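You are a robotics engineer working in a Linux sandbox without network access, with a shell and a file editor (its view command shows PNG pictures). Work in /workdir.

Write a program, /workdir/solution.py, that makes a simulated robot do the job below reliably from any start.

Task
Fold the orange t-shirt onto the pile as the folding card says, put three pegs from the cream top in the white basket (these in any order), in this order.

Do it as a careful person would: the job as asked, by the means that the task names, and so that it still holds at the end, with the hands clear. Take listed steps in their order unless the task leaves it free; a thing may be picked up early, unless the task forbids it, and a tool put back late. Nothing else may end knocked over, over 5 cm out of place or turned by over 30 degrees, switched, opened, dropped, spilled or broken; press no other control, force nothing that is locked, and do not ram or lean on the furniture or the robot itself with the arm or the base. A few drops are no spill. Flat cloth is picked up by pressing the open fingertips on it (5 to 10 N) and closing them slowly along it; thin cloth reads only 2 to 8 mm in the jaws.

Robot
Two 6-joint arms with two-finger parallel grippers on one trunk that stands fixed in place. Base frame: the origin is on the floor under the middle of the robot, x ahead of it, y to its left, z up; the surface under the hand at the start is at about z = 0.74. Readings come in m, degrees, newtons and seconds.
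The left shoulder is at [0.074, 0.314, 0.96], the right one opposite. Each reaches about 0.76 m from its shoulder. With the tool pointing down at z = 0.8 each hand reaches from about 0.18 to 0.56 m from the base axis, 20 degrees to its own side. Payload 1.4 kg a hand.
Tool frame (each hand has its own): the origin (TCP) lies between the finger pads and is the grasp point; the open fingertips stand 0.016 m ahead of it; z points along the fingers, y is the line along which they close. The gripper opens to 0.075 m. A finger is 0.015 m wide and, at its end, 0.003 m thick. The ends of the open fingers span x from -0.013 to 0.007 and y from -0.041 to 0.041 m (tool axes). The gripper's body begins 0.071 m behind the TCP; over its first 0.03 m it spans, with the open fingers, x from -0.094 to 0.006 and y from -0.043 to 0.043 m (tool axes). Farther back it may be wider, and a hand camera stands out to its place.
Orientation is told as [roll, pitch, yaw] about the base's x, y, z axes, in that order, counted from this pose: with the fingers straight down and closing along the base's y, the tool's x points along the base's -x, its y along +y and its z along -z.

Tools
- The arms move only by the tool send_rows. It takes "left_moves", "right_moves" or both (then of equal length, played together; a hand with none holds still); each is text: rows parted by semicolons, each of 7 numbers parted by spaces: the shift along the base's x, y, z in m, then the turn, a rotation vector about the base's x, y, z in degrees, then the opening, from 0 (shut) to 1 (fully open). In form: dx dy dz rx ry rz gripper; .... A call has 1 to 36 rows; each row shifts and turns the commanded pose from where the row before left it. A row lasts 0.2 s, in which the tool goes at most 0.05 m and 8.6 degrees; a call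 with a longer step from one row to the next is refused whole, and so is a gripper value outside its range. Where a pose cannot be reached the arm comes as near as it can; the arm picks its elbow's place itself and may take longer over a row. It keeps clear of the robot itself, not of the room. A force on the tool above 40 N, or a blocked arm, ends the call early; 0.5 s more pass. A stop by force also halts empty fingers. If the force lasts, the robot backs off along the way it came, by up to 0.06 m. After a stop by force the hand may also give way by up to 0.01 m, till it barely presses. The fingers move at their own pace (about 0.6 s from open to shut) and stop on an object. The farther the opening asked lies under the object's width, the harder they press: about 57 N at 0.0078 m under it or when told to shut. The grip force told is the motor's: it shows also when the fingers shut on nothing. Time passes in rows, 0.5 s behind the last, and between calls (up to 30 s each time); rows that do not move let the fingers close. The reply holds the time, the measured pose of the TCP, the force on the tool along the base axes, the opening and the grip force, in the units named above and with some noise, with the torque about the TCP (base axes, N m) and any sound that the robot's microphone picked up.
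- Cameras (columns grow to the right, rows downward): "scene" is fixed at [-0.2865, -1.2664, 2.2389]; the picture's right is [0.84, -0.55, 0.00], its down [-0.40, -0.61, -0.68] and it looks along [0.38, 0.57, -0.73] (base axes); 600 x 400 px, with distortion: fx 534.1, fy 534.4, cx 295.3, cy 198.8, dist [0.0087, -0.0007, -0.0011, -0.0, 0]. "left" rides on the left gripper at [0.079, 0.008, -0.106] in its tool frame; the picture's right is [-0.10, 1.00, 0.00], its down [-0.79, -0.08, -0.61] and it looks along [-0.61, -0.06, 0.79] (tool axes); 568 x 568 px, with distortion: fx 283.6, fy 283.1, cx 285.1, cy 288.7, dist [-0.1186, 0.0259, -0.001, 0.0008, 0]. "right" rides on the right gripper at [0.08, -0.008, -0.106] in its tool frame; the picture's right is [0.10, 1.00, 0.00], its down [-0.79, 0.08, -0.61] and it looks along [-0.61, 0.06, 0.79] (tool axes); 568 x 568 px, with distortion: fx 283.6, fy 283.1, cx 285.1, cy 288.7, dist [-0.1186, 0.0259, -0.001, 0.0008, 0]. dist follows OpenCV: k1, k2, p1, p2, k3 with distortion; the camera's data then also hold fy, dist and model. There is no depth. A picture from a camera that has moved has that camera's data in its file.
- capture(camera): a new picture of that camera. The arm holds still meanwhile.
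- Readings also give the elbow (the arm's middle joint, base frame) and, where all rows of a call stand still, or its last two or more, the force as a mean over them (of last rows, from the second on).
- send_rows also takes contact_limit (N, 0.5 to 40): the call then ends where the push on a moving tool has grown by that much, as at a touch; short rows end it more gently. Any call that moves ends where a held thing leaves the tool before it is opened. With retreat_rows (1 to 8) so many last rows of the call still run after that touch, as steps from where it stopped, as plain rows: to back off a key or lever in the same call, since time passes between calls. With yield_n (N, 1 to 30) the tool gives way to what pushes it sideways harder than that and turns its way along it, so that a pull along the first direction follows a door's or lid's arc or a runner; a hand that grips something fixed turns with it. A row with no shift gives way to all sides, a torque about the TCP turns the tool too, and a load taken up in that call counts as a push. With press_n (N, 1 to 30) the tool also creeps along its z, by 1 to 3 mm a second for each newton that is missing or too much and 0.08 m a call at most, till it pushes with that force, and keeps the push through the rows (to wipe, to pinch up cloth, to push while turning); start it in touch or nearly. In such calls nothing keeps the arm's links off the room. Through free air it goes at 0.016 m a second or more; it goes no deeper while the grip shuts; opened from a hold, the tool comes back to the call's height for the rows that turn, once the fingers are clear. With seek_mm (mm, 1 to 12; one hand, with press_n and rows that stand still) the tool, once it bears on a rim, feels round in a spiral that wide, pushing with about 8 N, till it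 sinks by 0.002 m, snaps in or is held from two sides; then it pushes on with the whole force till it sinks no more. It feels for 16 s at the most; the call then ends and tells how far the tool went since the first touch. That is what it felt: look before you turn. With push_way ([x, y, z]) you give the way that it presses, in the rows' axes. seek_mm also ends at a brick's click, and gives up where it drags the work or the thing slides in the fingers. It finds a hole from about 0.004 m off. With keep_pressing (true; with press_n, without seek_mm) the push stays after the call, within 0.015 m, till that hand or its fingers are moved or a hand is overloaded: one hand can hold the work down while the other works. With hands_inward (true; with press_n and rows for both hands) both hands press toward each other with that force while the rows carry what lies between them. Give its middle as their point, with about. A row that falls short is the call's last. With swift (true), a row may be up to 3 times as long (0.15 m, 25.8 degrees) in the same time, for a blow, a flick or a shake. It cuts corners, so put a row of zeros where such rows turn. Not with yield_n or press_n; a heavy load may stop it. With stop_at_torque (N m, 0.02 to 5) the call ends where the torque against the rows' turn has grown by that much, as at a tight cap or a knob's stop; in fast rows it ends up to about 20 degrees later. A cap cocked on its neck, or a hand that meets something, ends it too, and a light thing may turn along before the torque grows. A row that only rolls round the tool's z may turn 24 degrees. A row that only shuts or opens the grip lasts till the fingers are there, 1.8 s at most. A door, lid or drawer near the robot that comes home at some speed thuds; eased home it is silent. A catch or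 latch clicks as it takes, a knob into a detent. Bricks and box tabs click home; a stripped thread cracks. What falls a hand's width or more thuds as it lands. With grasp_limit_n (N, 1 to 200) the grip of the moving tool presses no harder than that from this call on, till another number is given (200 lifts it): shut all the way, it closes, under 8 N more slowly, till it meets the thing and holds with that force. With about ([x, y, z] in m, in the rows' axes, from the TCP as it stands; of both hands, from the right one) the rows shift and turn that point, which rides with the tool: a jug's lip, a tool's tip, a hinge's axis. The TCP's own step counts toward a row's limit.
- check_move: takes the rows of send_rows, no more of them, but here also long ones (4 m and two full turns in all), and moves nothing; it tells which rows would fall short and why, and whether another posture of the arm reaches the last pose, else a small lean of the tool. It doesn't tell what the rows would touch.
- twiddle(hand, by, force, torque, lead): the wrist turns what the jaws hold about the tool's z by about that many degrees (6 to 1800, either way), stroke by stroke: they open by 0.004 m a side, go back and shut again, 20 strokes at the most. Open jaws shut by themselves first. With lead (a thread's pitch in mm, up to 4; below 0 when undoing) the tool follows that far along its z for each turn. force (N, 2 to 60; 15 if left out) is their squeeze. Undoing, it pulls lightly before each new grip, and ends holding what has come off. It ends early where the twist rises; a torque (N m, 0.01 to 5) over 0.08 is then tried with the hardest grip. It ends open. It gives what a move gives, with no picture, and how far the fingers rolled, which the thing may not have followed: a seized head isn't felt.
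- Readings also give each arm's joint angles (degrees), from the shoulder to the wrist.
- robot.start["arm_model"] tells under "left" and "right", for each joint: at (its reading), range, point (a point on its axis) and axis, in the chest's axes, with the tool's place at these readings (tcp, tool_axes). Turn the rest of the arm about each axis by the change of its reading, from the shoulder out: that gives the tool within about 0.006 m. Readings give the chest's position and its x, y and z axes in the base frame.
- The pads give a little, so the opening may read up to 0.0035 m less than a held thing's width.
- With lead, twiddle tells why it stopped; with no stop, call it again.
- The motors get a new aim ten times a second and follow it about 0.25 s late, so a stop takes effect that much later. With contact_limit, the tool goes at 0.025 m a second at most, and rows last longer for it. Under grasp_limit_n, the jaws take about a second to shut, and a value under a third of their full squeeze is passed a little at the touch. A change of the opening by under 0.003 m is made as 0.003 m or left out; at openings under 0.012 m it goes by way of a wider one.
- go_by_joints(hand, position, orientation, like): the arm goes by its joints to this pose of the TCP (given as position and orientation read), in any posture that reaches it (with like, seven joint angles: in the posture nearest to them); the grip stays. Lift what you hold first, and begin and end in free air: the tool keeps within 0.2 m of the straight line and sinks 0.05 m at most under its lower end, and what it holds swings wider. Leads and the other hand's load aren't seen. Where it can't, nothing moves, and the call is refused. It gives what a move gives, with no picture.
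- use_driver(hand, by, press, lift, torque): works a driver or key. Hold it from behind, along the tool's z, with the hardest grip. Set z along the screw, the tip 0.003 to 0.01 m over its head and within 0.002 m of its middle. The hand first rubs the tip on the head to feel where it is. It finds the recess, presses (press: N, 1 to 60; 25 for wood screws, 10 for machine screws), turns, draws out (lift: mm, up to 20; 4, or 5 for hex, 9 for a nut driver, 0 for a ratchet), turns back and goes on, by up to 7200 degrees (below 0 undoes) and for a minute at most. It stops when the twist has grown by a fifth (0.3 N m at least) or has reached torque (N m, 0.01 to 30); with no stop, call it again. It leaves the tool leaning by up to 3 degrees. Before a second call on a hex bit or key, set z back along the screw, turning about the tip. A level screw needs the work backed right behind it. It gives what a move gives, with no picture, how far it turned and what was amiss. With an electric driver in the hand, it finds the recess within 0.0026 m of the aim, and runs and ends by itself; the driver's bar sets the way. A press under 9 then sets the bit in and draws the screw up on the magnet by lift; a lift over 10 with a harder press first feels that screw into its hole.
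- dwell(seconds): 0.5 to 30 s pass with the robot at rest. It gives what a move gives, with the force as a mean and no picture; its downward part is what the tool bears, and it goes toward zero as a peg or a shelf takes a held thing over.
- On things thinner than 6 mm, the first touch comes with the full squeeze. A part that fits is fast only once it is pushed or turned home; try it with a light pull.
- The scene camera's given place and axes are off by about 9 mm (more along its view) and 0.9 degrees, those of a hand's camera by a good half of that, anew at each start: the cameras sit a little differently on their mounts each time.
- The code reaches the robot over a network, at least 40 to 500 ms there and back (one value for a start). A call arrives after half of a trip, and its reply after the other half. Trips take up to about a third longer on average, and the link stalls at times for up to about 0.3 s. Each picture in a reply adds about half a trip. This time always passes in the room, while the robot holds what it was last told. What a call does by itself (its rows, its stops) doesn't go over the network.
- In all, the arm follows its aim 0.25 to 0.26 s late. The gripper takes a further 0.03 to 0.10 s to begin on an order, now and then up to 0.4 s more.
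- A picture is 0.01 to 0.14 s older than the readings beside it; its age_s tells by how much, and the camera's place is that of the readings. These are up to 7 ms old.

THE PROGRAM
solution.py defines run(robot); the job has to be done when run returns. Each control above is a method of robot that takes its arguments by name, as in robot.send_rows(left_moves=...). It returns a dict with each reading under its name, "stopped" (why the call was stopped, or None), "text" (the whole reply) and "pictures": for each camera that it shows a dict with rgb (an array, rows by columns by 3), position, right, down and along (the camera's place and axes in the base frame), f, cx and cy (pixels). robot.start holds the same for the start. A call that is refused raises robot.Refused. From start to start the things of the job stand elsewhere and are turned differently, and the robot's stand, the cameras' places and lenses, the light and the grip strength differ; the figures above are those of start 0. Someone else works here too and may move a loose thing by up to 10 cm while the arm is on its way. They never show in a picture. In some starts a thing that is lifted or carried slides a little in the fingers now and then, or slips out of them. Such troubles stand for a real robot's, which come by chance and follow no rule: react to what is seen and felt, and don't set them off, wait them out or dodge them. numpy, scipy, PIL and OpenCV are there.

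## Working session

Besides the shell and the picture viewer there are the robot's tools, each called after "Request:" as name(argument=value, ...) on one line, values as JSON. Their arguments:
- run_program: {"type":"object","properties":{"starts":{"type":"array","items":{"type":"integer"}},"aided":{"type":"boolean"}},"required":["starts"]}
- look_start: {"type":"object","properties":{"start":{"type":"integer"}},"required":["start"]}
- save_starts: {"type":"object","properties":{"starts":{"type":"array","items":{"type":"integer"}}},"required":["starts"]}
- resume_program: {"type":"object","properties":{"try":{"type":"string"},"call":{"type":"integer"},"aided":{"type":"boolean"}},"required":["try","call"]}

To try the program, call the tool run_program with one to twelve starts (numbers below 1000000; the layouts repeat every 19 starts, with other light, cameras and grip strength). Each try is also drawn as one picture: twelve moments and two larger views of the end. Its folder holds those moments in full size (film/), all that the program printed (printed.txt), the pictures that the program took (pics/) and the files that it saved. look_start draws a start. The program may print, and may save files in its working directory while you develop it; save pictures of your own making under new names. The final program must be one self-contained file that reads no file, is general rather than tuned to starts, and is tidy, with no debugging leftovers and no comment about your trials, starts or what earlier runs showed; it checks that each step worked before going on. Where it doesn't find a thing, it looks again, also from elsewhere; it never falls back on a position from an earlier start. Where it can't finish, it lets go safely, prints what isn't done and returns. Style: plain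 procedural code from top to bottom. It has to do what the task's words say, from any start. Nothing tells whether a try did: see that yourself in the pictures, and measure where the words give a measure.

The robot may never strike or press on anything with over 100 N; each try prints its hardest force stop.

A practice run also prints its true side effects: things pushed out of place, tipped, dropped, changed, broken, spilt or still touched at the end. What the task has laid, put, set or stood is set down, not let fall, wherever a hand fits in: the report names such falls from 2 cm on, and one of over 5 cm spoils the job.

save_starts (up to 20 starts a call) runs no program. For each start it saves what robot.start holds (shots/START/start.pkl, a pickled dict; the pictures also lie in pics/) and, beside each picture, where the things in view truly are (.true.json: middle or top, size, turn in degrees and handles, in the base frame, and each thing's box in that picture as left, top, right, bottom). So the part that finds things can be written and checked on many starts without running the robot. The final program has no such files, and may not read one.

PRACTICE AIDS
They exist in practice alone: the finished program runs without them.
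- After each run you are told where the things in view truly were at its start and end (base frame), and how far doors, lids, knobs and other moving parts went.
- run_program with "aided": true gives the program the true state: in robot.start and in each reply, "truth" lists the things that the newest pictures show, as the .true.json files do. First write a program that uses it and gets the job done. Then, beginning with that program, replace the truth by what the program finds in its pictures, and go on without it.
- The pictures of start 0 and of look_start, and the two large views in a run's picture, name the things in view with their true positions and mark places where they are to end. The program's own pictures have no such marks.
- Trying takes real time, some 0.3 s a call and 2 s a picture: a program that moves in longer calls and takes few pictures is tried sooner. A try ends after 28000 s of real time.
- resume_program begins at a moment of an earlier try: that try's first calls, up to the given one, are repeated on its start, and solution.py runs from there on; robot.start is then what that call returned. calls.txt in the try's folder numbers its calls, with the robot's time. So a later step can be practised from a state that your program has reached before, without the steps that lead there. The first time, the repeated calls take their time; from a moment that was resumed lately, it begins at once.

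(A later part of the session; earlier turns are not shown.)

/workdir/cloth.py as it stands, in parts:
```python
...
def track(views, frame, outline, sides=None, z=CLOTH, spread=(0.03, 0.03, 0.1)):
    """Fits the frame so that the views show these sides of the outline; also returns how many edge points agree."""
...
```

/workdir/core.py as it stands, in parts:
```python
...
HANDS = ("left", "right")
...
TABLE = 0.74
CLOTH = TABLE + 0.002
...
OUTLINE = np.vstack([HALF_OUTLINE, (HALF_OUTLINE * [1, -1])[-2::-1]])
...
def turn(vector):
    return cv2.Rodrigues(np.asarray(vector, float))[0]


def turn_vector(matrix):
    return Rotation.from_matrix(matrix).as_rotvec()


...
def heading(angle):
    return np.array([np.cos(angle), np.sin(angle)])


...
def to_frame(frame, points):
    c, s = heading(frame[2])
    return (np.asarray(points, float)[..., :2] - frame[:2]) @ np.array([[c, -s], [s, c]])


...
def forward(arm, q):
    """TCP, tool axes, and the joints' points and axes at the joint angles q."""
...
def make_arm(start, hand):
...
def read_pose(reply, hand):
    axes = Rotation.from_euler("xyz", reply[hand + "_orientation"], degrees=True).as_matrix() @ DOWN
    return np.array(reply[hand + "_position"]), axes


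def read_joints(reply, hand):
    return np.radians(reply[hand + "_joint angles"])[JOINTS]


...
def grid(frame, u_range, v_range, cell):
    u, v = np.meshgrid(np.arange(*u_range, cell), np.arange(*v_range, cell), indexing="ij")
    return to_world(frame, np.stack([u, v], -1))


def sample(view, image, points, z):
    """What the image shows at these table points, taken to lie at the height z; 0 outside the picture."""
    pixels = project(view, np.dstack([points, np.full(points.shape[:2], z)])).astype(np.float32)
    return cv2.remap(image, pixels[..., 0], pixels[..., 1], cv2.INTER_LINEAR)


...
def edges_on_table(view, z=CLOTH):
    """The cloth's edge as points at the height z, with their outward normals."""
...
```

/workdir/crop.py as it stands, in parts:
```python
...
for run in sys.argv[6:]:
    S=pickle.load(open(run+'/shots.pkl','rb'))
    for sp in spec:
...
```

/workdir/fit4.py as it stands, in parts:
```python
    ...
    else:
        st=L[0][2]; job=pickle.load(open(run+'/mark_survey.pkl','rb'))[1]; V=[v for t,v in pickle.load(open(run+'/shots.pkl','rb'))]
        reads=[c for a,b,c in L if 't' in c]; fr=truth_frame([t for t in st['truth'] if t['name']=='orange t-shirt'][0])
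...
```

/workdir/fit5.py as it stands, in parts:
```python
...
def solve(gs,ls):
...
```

View /workdir/v/a.png

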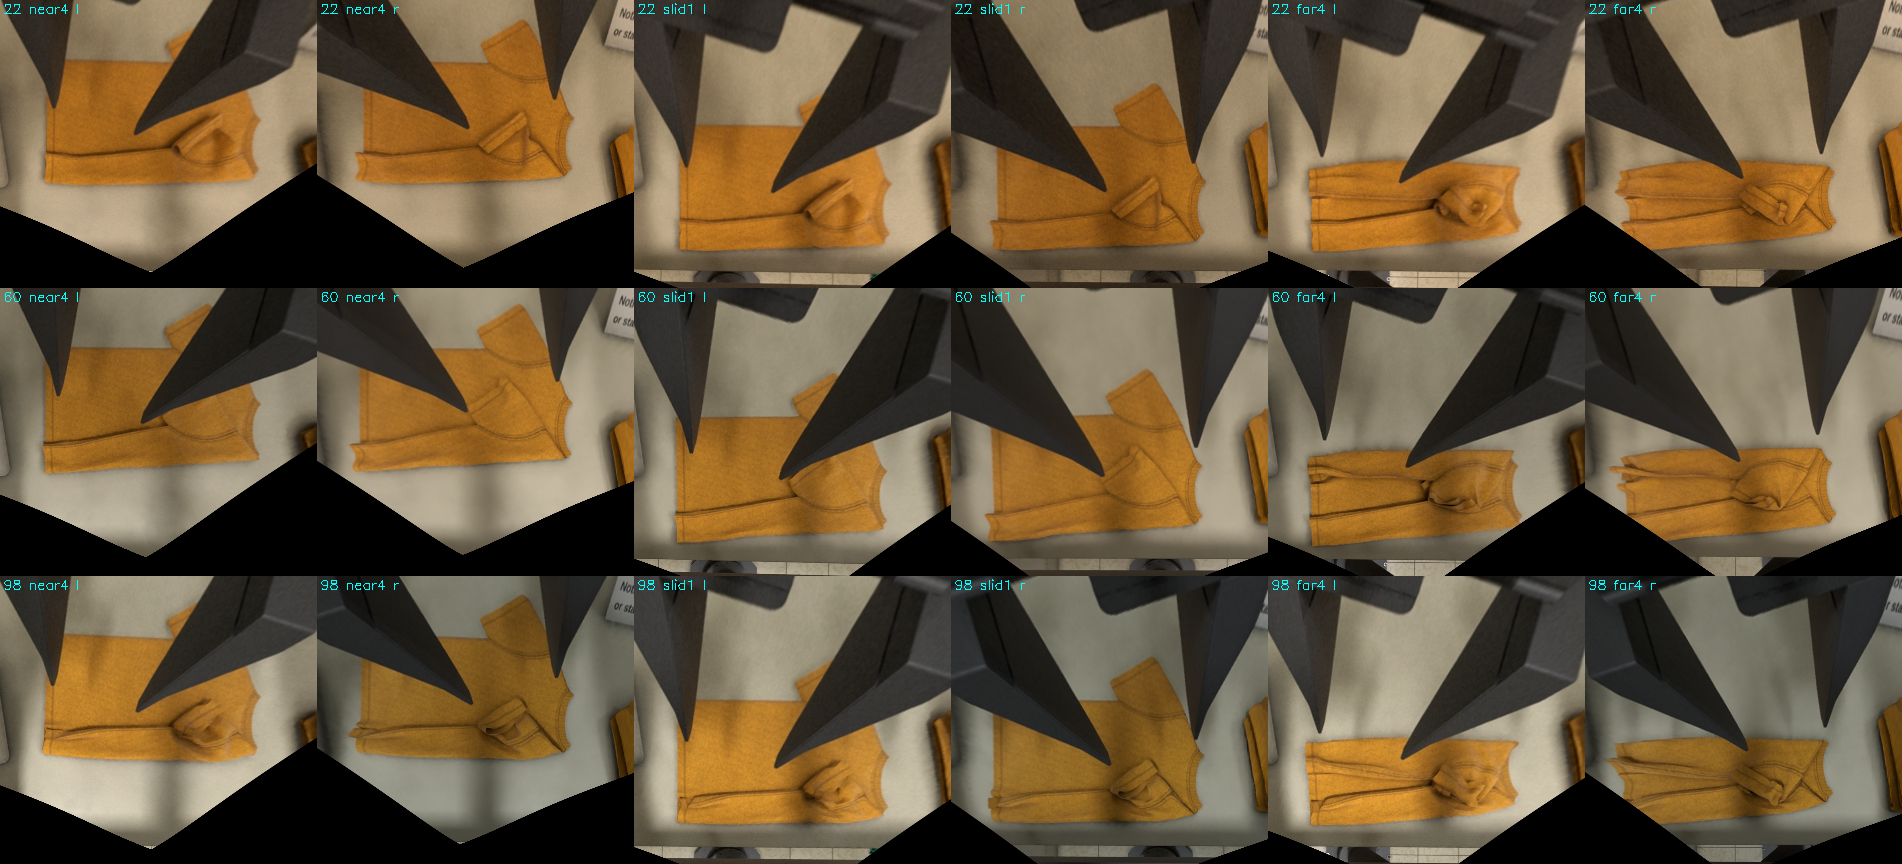

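View /workdir/v/b.png

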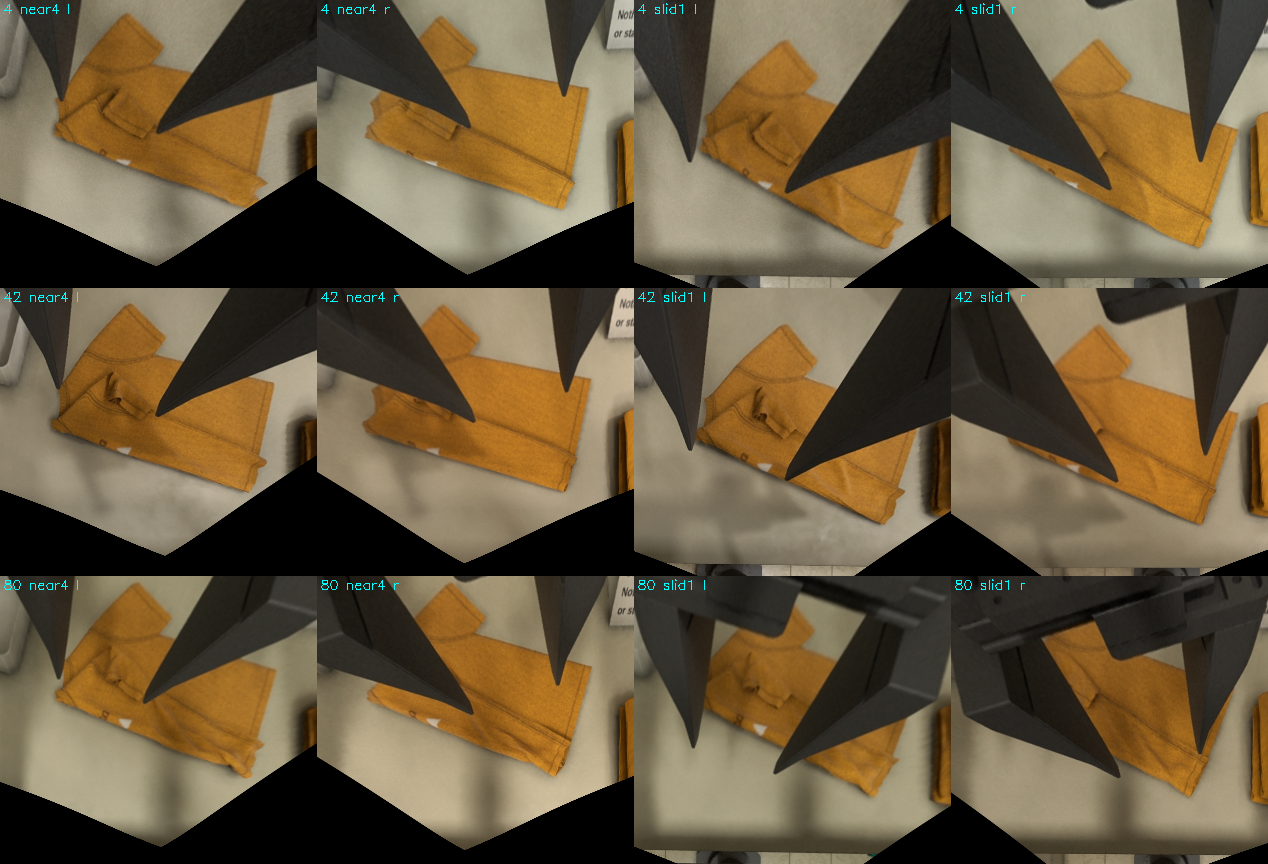

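```bash
cd /workdir && grep -E "stop=s" runs/008_start{80,98}/say.txt | cut -c150-700; grep -A3 -E "^  #3[56]" runs/008_start{4,42,22,60}/say.txt | grep -E "#36|#37|slid" | cut -c1-220; NC=4 python3 sheet.py v/a.png 0.9 slid0 runs/008_start{4,42,80,60}; python3 - <<'E'
import pickle,numpy as np
L=pickle.load(open('/workdir/runs/008_start98/log.pkl','rb'))
print(L[21][1]); print(L[21][2]['text']); print(L[18][2]['right_joint angles'])
E
```

```text
 N (the readings are from after the stop); the commanded pose is now the measured one | l [0.4142, 0.1567, 0.7609] F[-3.3, 1.3, 1.2] w0.0749 0.1 | r [0.3344, -0.1095, 0.7642] F[-2.6, -1.5, 1.3] w0.0746 0.0
eadings are from after the stop); the commanded pose is now the measured one | l [0.3579, 0.2254, 0.7986] F[3.8, -0.6, -0.6] w0.0031 52.1 | r [0.3359, -0.0992, 0.8891] F[4.0, 1.5, 0.4] w0.0017 28.7
runs/008_start4/say.txt:  #36 send_rows ['press_n'] t=37.2 wall=253 stop=None | l [0.3055, 0.1306, 0.7589] F[7.7, -0.4, 6.7] w0.0749 0.1 | r [0.2724, -0.1299, 0.7615] F[4.6, 1.5, 10.2] w0.0746 0.1
runs/008_start4/say.txt-slid r [22.2 10.1 -6.1] rot [-0.9 -3.5  0.3] l [ 54.5 -13.3 -12.4] rot [  2.1 -10.7   2.3]
runs/008_start42/say.txt:  #36 send_rows ['press_n'] t=45.2 wall=290 stop=None | l [0.3087, 0.1283, 0.7587] F[8.5, 0.1, 6.1] w0.0749 0.0 | r [0.2856, -0.1271, 0.7613] F[3.5, 1.6, 14.2] w0.0749 0.0
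runs/008_start42/say.txt-slid r [36.9 14.9 -4.1] rot [-2.  -6.4  0.5] l [ 56.8 -12.3 -13.3] rot [  2.  -11.    2.4]
runs/008_start22/say.txt:  #36 send_rows [] t=41.1 wall=292 stop=None | l [0.3814, 0.1802, 0.7684] F[0.0, 0.3, 1.6] w0.075 0.0 | r [0.3873, -0.1148, 0.7777] F[1.1, -0.8, 1.0] w0.075 0.1
runs/008_start22/say.txt-  #37 send_rows ['press_n'] t=44.8 wall=317 stop=None | l [0.2477, 0.1764, 0.7601] F[4.6, 1.1, 9.6] w0.075 0.1 | r [0.2572, -0.1088, 0.7603] F[4.8, 0.6, 8.5] w0.075 0.1
runs/008_start22/say.txt-slid l [13.1 -4.1  1.9] rot [ 0.2 -2.3  0.5] r [16.4  4.4 -7.4] rot [-0.8 -2.3 -0.6]
runs/008_start60/say.txt-slid l [ 9.4 -4.2 -1.8] rot [ 0.4 -1.5  0.7] r [  8.4   2.2 -10.4] rot [-0.4 -1.4 -0.8]
{'left_moves': '0.00524 -0.00026 0.01483 -0.01524 -0.00243 0.00039 0.00000; 0.00524 -0.00026 0.01483 -0.01524 -0.00243 0.00039 0.00000; 0.00555 0.00007 0.01172 -0.01776 -0.00302 0.00046 0.00000; 0.00813 0.00006 0.00950 -0.02461 -0.00441 0.00063 0.00000; 0.00999 0.00005 0.00666 -0.02843 -0.00543 0.00073 0.00000; 0.01104 0.00003 0.00344 -0.02933 -0.00597 0.00076 0.00000; 0.01123 0.00002 0.00010 -0.02780 -0.00602 0.00072 0.00000; 0.01057 0.00001 -0.00312 -0.02447 -0.00558 0.00063 0.00000', 'right_moves': '0.00475 0.00124 0.02747 0.02753 -0.01686 2.27689 0.00000; 0.00475 0.00124 0.02747 0.02753 -0.01686 2.27689 0.00000; 0.01464 -0.00029 0.03270 0.06954 -0.03724 4.96338 0.00000; 0.02282 -0.00022 0.02732 0.07944 -0.03926 4.96327 0.00000; 0.02918 -0.00015 0.02004 0.08488 -0.04285 4.96319 0.00000; 0.03329 -0.00008 0.01140 0.08594 -0.04706 4.96315 0.00000; 0.03488 -0.00001 0.00207 0.08361 -0.05089 4.96315 0.00000; 0.03388 0.00005 -0.00725 0.07922 -0.05377 4.96316 0.00000'}
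t: 27.2
left_position: [0.3579, 0.2254, 0.7986]
left_orientation: [-2.4, -0.7, -91.0]
left_force: [3.8, -0.6, -0.6]
left_moment: [0.06, -0.07, 0.01]
left_width: 0.0031
left_gripper_force: 52.1
left_joint angles: [21.0, 25.4, 0.0, 117.6, 39.1, 88.5, -70.0]
left_elbow: [0.184, 0.2519, 1.199]
right_position: [0.3359, -0.0992, 0.8891]
right_orientation: [-0.3, -2.1, 80.5]
right_force: [4.0, 1.5, 0.4]
right_moment: [-0.02, 0.0, 0.08]
right_width: 0.0017
right_gripper_force: 28.7
right_joint angles: [40.2, 23.3, 0.0, 97.0, 57.9, 88.8, -40.3]
right_elbow: [0.1549, -0.2201, 1.202]
left joints allow a turn about the tool's z of: [40.0, -200.0]
right joints allow a turn about the tool's z of: [160.0, -80.0]
chest position: [0.0001, -0.0001, 0.9601]
chest axes: [[1.0, 0.0, 0.0001], [0.0, 1.0, 0.0], [-0.0001, 0.0, 1.0]]
stops so far: 1, the hardest at 40 N
stopped in row 8 (right hand): the force on the tool passed its limit at 40 N (the readings are from after the stop); the commanded pose is now the measured one
[49.2, 28.3, 0.0, 125.8, 25.3, 89.5, -10.7]
```

View /workdir/v/a.png

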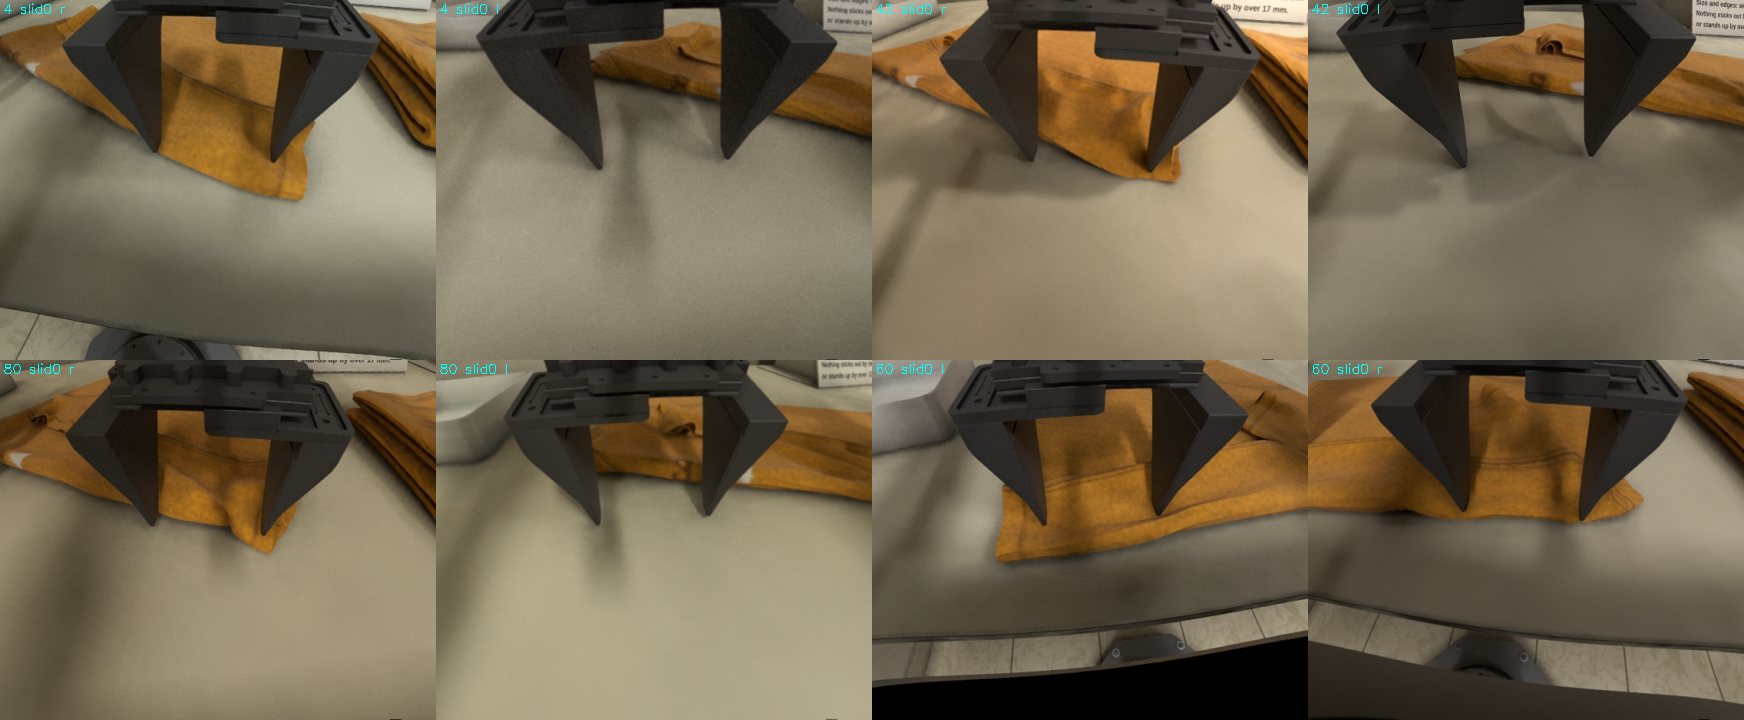

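```bash
cd /workdir && NC=6 python3 sheet.py v/a.png 0.66 near1,near2,near3 runs/008_start{4,22,60}; python3 - <<'E'
import pickle,numpy as np
np.set_printoptions(precision=3,suppress=True,linewidth=200)
for s in (4,22,42,60,80,98):
    L=pickle.load(open(f'/workdir/runs/008_start{s}/log.pkl','rb'))
    print(s); last=None
    for i,(n,kw,r) in enumerate(L):
        for t in r.get('truth',[]):
            if 'own_corners' in t:
                c=np.r_[np.array(t['own_corners'])[:,:2].ravel(),t['neck'][:2]]
                if n=='capture' and (last is None or np.abs(c-last).max()>.004) and i<36: print('  ',i,c,t['top_z']); last=c
E
```

```text
4
   2 [ 0.588 -0.237  0.261 -0.177  0.239  0.18   0.735  0.088  0.503  0.22 ] 0.748
   19 [ 0.58  -0.238  0.286 -0.182  0.25   0.156  0.727  0.087  0.495  0.219] 0.756
   22 [ 0.577 -0.237  0.343 -0.193  0.425  0.126  0.725  0.087  0.492  0.219] 0.884
   27 [ 0.577 -0.236  0.359 -0.193  0.514  0.116  0.725  0.087  0.492  0.217] 0.771
   30 [ 0.577 -0.236  0.375 -0.207  0.523  0.123  0.725  0.087  0.492  0.217] 0.774
22
   2 [ 0.295  0.238  0.629  0.243  0.719 -0.103  0.214 -0.109  0.468 -0.194] 0.748
   20 [ 0.32   0.24   0.623  0.24   0.707 -0.108  0.221 -0.113  0.453 -0.192] 0.753
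   23 [ 0.385  0.237  0.619  0.24   0.706 -0.108  0.417 -0.116  0.453 -0.192] 0.865
   28 [ 0.392  0.239  0.619  0.239  0.704 -0.108  0.491 -0.116  0.452 -0.192] 0.772
   31 [ 0.418  0.237  0.62   0.238  0.702 -0.11   0.495 -0.111  0.449 -0.193] 0.773
42
   2 [ 0.588 -0.237  0.261 -0.177  0.239  0.18   0.735  0.088  0.503  0.22 ] 0.748
   19 [ 0.575 -0.238  0.274 -0.178  0.245  0.163  0.727  0.085  0.496  0.22 ] 0.755
   22 [ 0.573 -0.238  0.337 -0.185  0.417  0.133  0.726  0.085  0.494  0.219] 0.879
   27 [ 0.574 -0.238  0.341 -0.181  0.506  0.117  0.726  0.085  0.494  0.219] 0.764
   30 [ 0.573 -0.239  0.401 -0.206  0.527  0.122  0.726  0.085  0.494  0.219] 0.769
60
   2 [ 0.296  0.238  0.629  0.242  0.719 -0.103  0.214 -0.109  0.468 -0.194] 0.748
   19 [ 0.321  0.239  0.622  0.242  0.708 -0.106  0.225 -0.112  0.454 -0.191] 0.755
   22 [ 0.381  0.235  0.62   0.243  0.707 -0.105  0.405 -0.115  0.454 -0.191] 0.837
   26 [ 0.39   0.241  0.62   0.242  0.707 -0.105  0.473 -0.11   0.454 -0.191] 0.777
   29 [ 0.41   0.245  0.62   0.243  0.707 -0.105  0.544 -0.076  0.454 -0.191] 0.761
80
   2 [ 0.588 -0.237  0.261 -0.177  0.239  0.18   0.735  0.088  0.503  0.22 ] 0.748
   19 [ 0.578 -0.234  0.282 -0.176  0.246  0.158  0.727  0.089  0.496  0.222] 0.758
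   22 [ 0.572 -0.233  0.345 -0.184  0.425  0.12   0.725  0.089  0.494  0.222] 0.893
   27 [ 0.571 -0.232  0.352 -0.175  0.512  0.11   0.725  0.089  0.494  0.222] 0.765
   30 [ 0.572 -0.238  0.381 -0.175  0.54   0.113  0.742  0.073  0.521  0.212] 0.777
   33 [ 0.572 -0.238  0.401 -0.189  0.539  0.124  0.742  0.073  0.521  0.212] 0.769
98
   2 [ 0.295  0.238  0.629  0.243  0.719 -0.103  0.214 -0.109  0.468 -0.194] 0.748
   19 [ 0.315  0.24   0.62   0.244  0.708 -0.103  0.228 -0.112  0.455 -0.19 ] 0.754
   22 [ 0.347  0.241  0.619  0.243  0.707 -0.104  0.328 -0.104  0.454 -0.19 ] 0.878
   27 [ 0.376  0.24   0.621  0.242  0.705 -0.105  0.469 -0.099  0.452 -0.189] 0.783
   30 [ 0.401  0.24   0.624  0.237  0.699 -0.111  0.463 -0.1    0.445 -0.191] 0.779
```

View /workdir/v/a.png

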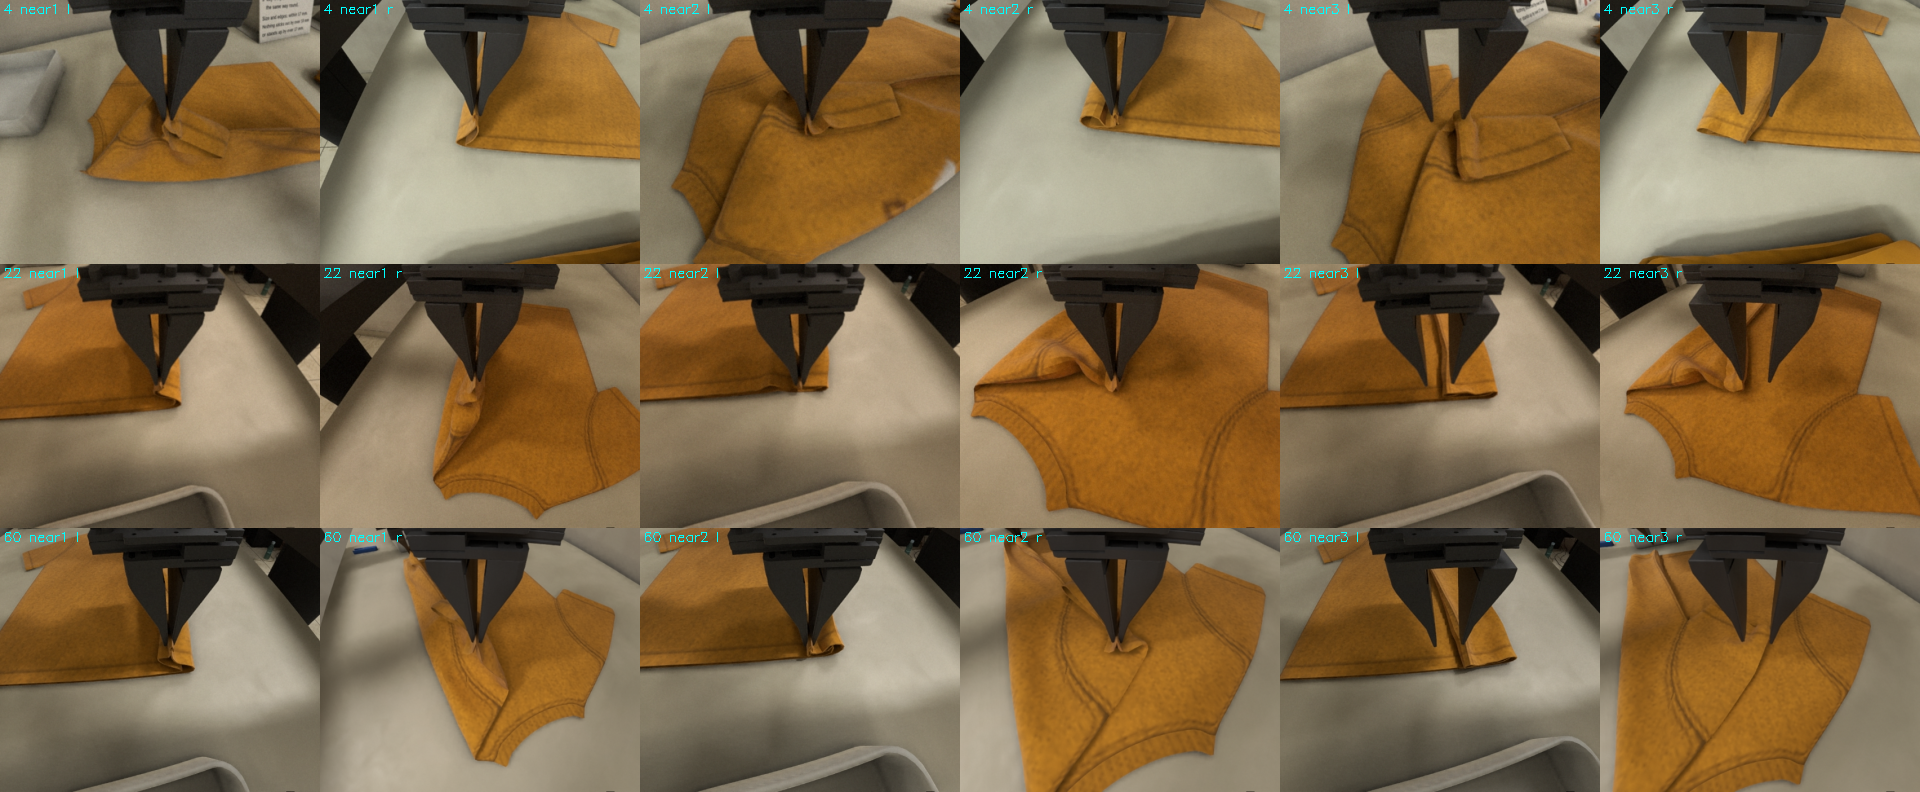

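```bash
cd /workdir && cat > meas.py <<'E'
# meas.py out tag runs... : top view in the shirt's frame (fitted on truth-free unfolded sides), with edge points
import sys,pickle,os
exec(open('core.py').read()); exec(open('cloth.py').read())
say=print
def clip_outline(outline, side, limit):
    points = []
    for a, b in zip(outline, np.roll(outline, -1, 0)):
        da, db = side * a[1] - limit, side * b[1] - limit
        if da <= 0: points.append(a)
        if da * db < 0: points.append(a + (b - a) * da / (da - db))
    return np.array(points)
def sides_within(outline, side, limit):
    return np.minimum(side * outline[:, 1], side * np.roll(outline, -1, 0)[:, 1]) < limit - 1e-6
np.set_printoptions(precision=3,suppress=True,linewidth=200)
T=[]
for run in sys.argv[3:]:
    S=pickle.load(open(run+'/shots.pkl','rb')); f0=pickle.load(open(run+'/mark_survey.pkl','rb'))[2]['shirt']; side=np.sign(to_frame(f0,np.zeros(2))[1])
    base=clip_outline(OUTLINE,side,.04); used=sides_within(base,side,.04)
    for tag in sys.argv[2].split(','):
        V=[v for t,v in S if t==tag]
        f,n=track(V,f0,base,used)
        out=[]
        for v in V:
            p,nr=edges_on_table(v,TABLE+.005); q=to_frame(f,p)*[1,side]; m=(nr@heading(f[2]+np.pi/2)*side>.8)&(q[:,1]>0.03)&(q[:,1]<.15)
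            out.append([np.median(q[m&(abs(q[:,0]-u)<.02),1]) if (m&(abs(q[:,0]-u)<.02)).sum()>1 else np.nan for u in (.02,.1,.2,.3,.39)])
            im=np.ascontiguousarray(sample(v,v['rgb'],grid(f,(-.04,.48),(-.28,.28),.0015),CLOTH).transpose(1,0,2))
            P=lambda q:np.round((q-[-.04,-.28])/.0015).astype(np.int32)
            cv2.polylines(im,[P(OUTLINE)],True,(0,0,255)); cv2.line(im,P(np.array([0,side*.092])),P(np.array([.45,side*.092])),(0,255,0))
            cv2.putText(im,run.split('start')[-1]+' '+tag+' '+v['name'][0],(3,13),0,0.45,(0,255,255),1); T.append(im)
        print(run[-8:],tag,(f-f0)*1000,n,*np.array(out))
while len(T)%6: T.append(T[0]*0)
cv2.imwrite(sys.argv[1],np.vstack([np.hstack(T[i:i+6]) for i in range(0,len(T),6)])[:,:,::-1])
E
python3 meas.py v/b.png near1,near2 runs/008_start{4,22,42,60,80,98}; python3 meas.py v/a.png near4 runs/008_start{4,22,42,60,80,98}
```

```text
8_start4 near1 [-16.834   0.543 -23.099] 294 [  nan 0.08  0.076 0.067 0.052] [0.088 0.048   nan   nan   nan]
8_start4 near2 [-17.747   1.81  -37.896] 314 [  nan   nan   nan 0.046 0.031] [0.083   nan   nan   nan   nan]
_start22 near1 [-16.34    1.382  -0.101] 380 [0.087   nan   nan   nan   nan] [  nan   nan   nan 0.088 0.08 ]
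_start22 near2 [-18.066   0.386   3.749] 383 [0.083   nan   nan   nan   nan] [  nan   nan   nan 0.085 0.076]
_start42 near1 [-21.734   2.561 -42.739] 265 [  nan 0.068 0.065 0.066 0.066] [0.068   nan 0.073   nan   nan]
_start42 near2 [-22.071   0.076 -46.391] 276 [  nan   nan   nan 0.045 0.038] [0.071 0.062   nan   nan   nan]
_start60 near1 [-17.495   3.761   4.91 ] 334 [0.091   nan   nan   nan   nan] [0.09  0.095 0.092 0.089 0.082]
_start60 near2 [-14.848   4.782   7.46 ] 384 [0.089   nan   nan   nan   nan] [0.087 0.081 0.075 0.07  0.066]
_start80 near1 [-20.794   8.795 -43.799] 279 [  nan 0.069 0.057 0.053 0.053] [0.09  nan  nan  nan  nan]
_start80 near2 [-16.899   8.256 -57.608] 277 [  nan   nan   nan 0.042 0.037] [0.087   nan   nan   nan   nan]
_start98 near1 [-20.339   2.811  10.036] 269 [0.101   nan   nan   nan   nan] [  nan   nan   nan 0.123 0.091]
_start98 near2 [-14.307   4.472  -0.601] 354 [0.08  nan  nan  nan  nan] [  nan   nan   nan 0.087 0.079]
8_start4 near4 [-13.133   2.303 -23.717] 233 [0.087 0.072 0.062 0.045 0.031] [0.09  0.077 0.067 0.049 0.035]
_start22 near4 [-10.972  -0.606 -11.411] 240 [0.091 0.093 0.09  0.085 0.08 ] [0.088 0.09  0.086 0.081 0.075]
_start42 near4 [-17.153   1.058 -36.471] 255 [0.074 0.067 0.058 0.049 0.038] [0.072 0.067 0.06  0.047 0.043]
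_start60 near4 [-9.703  2.076  1.626] 237 [0.094 0.09  0.083 0.076 0.071] [0.09  0.086 0.08  0.073 0.067]
_start80 near4 [ -16.376   10.735 -106.005] 205 [0.068 0.061 0.053 0.043 0.034] [0.07  0.06  0.055 0.038 0.037]
_start98 near4 [ -6.277   0.972 -31.594] 230 [0.085 0.09  0.09  0.089 0.084] [0.082 0.086 0.086 0.085 0.077]
```

View /workdir/v/a.png

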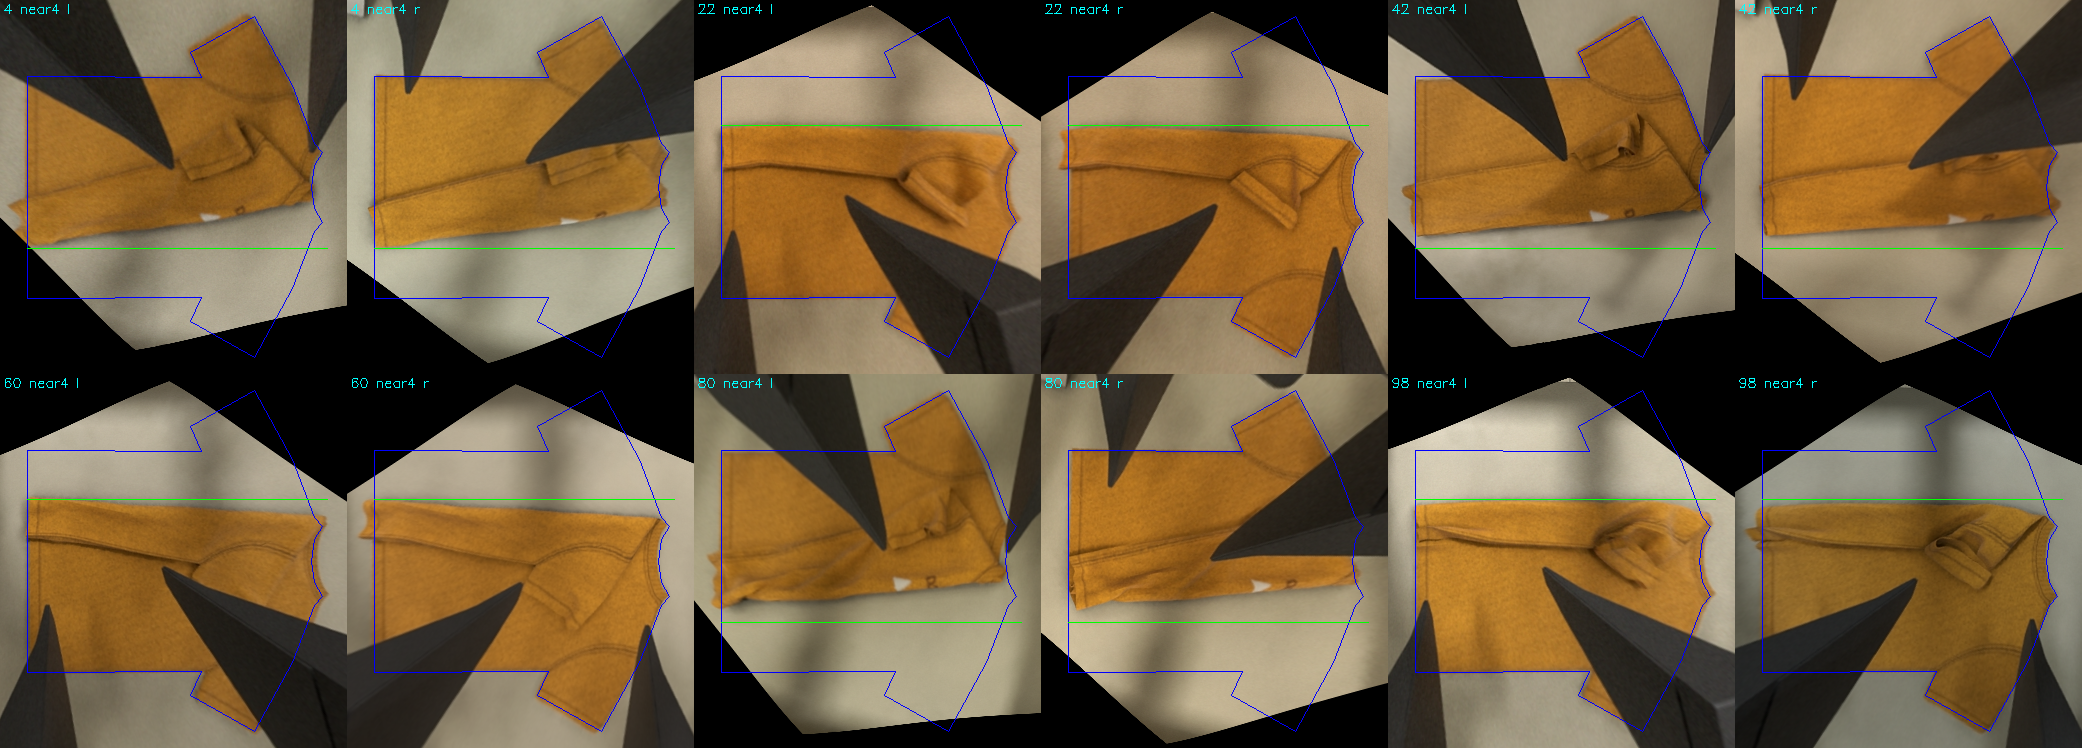

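```bash
cd /workdir && cat > stiff.py <<'E'
import pickle,glob
from core import *
np.set_printoptions(precision=2,suppress=True,linewidth=200)
X=[];Y=[];N=[]
for f in sorted(glob.glob('runs/00[5678]_*/log.pkl')):
    L=pickle.load(open(f,'rb')); st=L[0][2]
    if 'arm_model' not in st: continue
    for h in HANDS:
        arm=make_arm(st,h); p,a=arm['command']
        for n,kw,r in L[1:]:
            if n!='send_rows': continue
            if 'press_n' in kw or r['stopped'] or 'approached' in r['text']: break
            if h+'_moves' not in kw: continue
            for row in kw[h+'_moves'].split(';'):
                row=np.array(row.split(),float); p=p+row[:3]; a=turn(np.radians(row[3:6]))@a
            q=read_joints(r,h); tcp,tool,pts,d=forward(arm,q); J=np.r_[np.cross(d,tcp-pts).T,d.T]
            mp,ma=read_pose(r,h); dq=np.linalg.solve(J,np.r_[mp-p,turn_vector(ma@a.T)])
            X.append(dq);Y.append(J.T@np.r_[r[h+'_force'],r[h+'_moment']]);N.append(f)
X=np.array(X);Y=np.array(Y)
for j in range(6):
    k=np.polyfit(X[:,j],Y[:,j],1); print(j,'k',k,'res',np.std(Y[:,j]-np.polyval(k,X[:,j])).round(3),'tau sd',Y[:,j].std().round(3),'dq sd deg',np.degrees(X[:,j].std()).round(2),'mean',np.degrees(X[:,j].mean()).round(2), np.corrcoef(X[:,j],Y[:,j])[0,1].round(2))
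print(len(X))
E
python3 stiff.py
```

```text
0 k [19.39 -0.03] res 0.201 tau sd 0.224 dq sd deg 0.3 mean -0.03 0.45
1 k [-8.77  0.27] res 0.479 tau sd 0.504 dq sd deg 1.01 mean 0.08 -0.31
2 k [57.49  0.06] res 0.725 tau sd 1.147 dq sd deg 0.89 mean 0.35 0.78
3 k [3.78 0.22] res 0.853 tau sd 0.855 dq sd deg 0.8 mean 0.03 0.06
4 k [-2.07 -0.  ] res 0.101 tau sd 0.103 dq sd deg 0.53 mean -0.22 -0.18
5 k [3.27 0.07] res 0.089 tau sd 0.103 dq sd deg 0.89 mean -0.29 0.49
296
```

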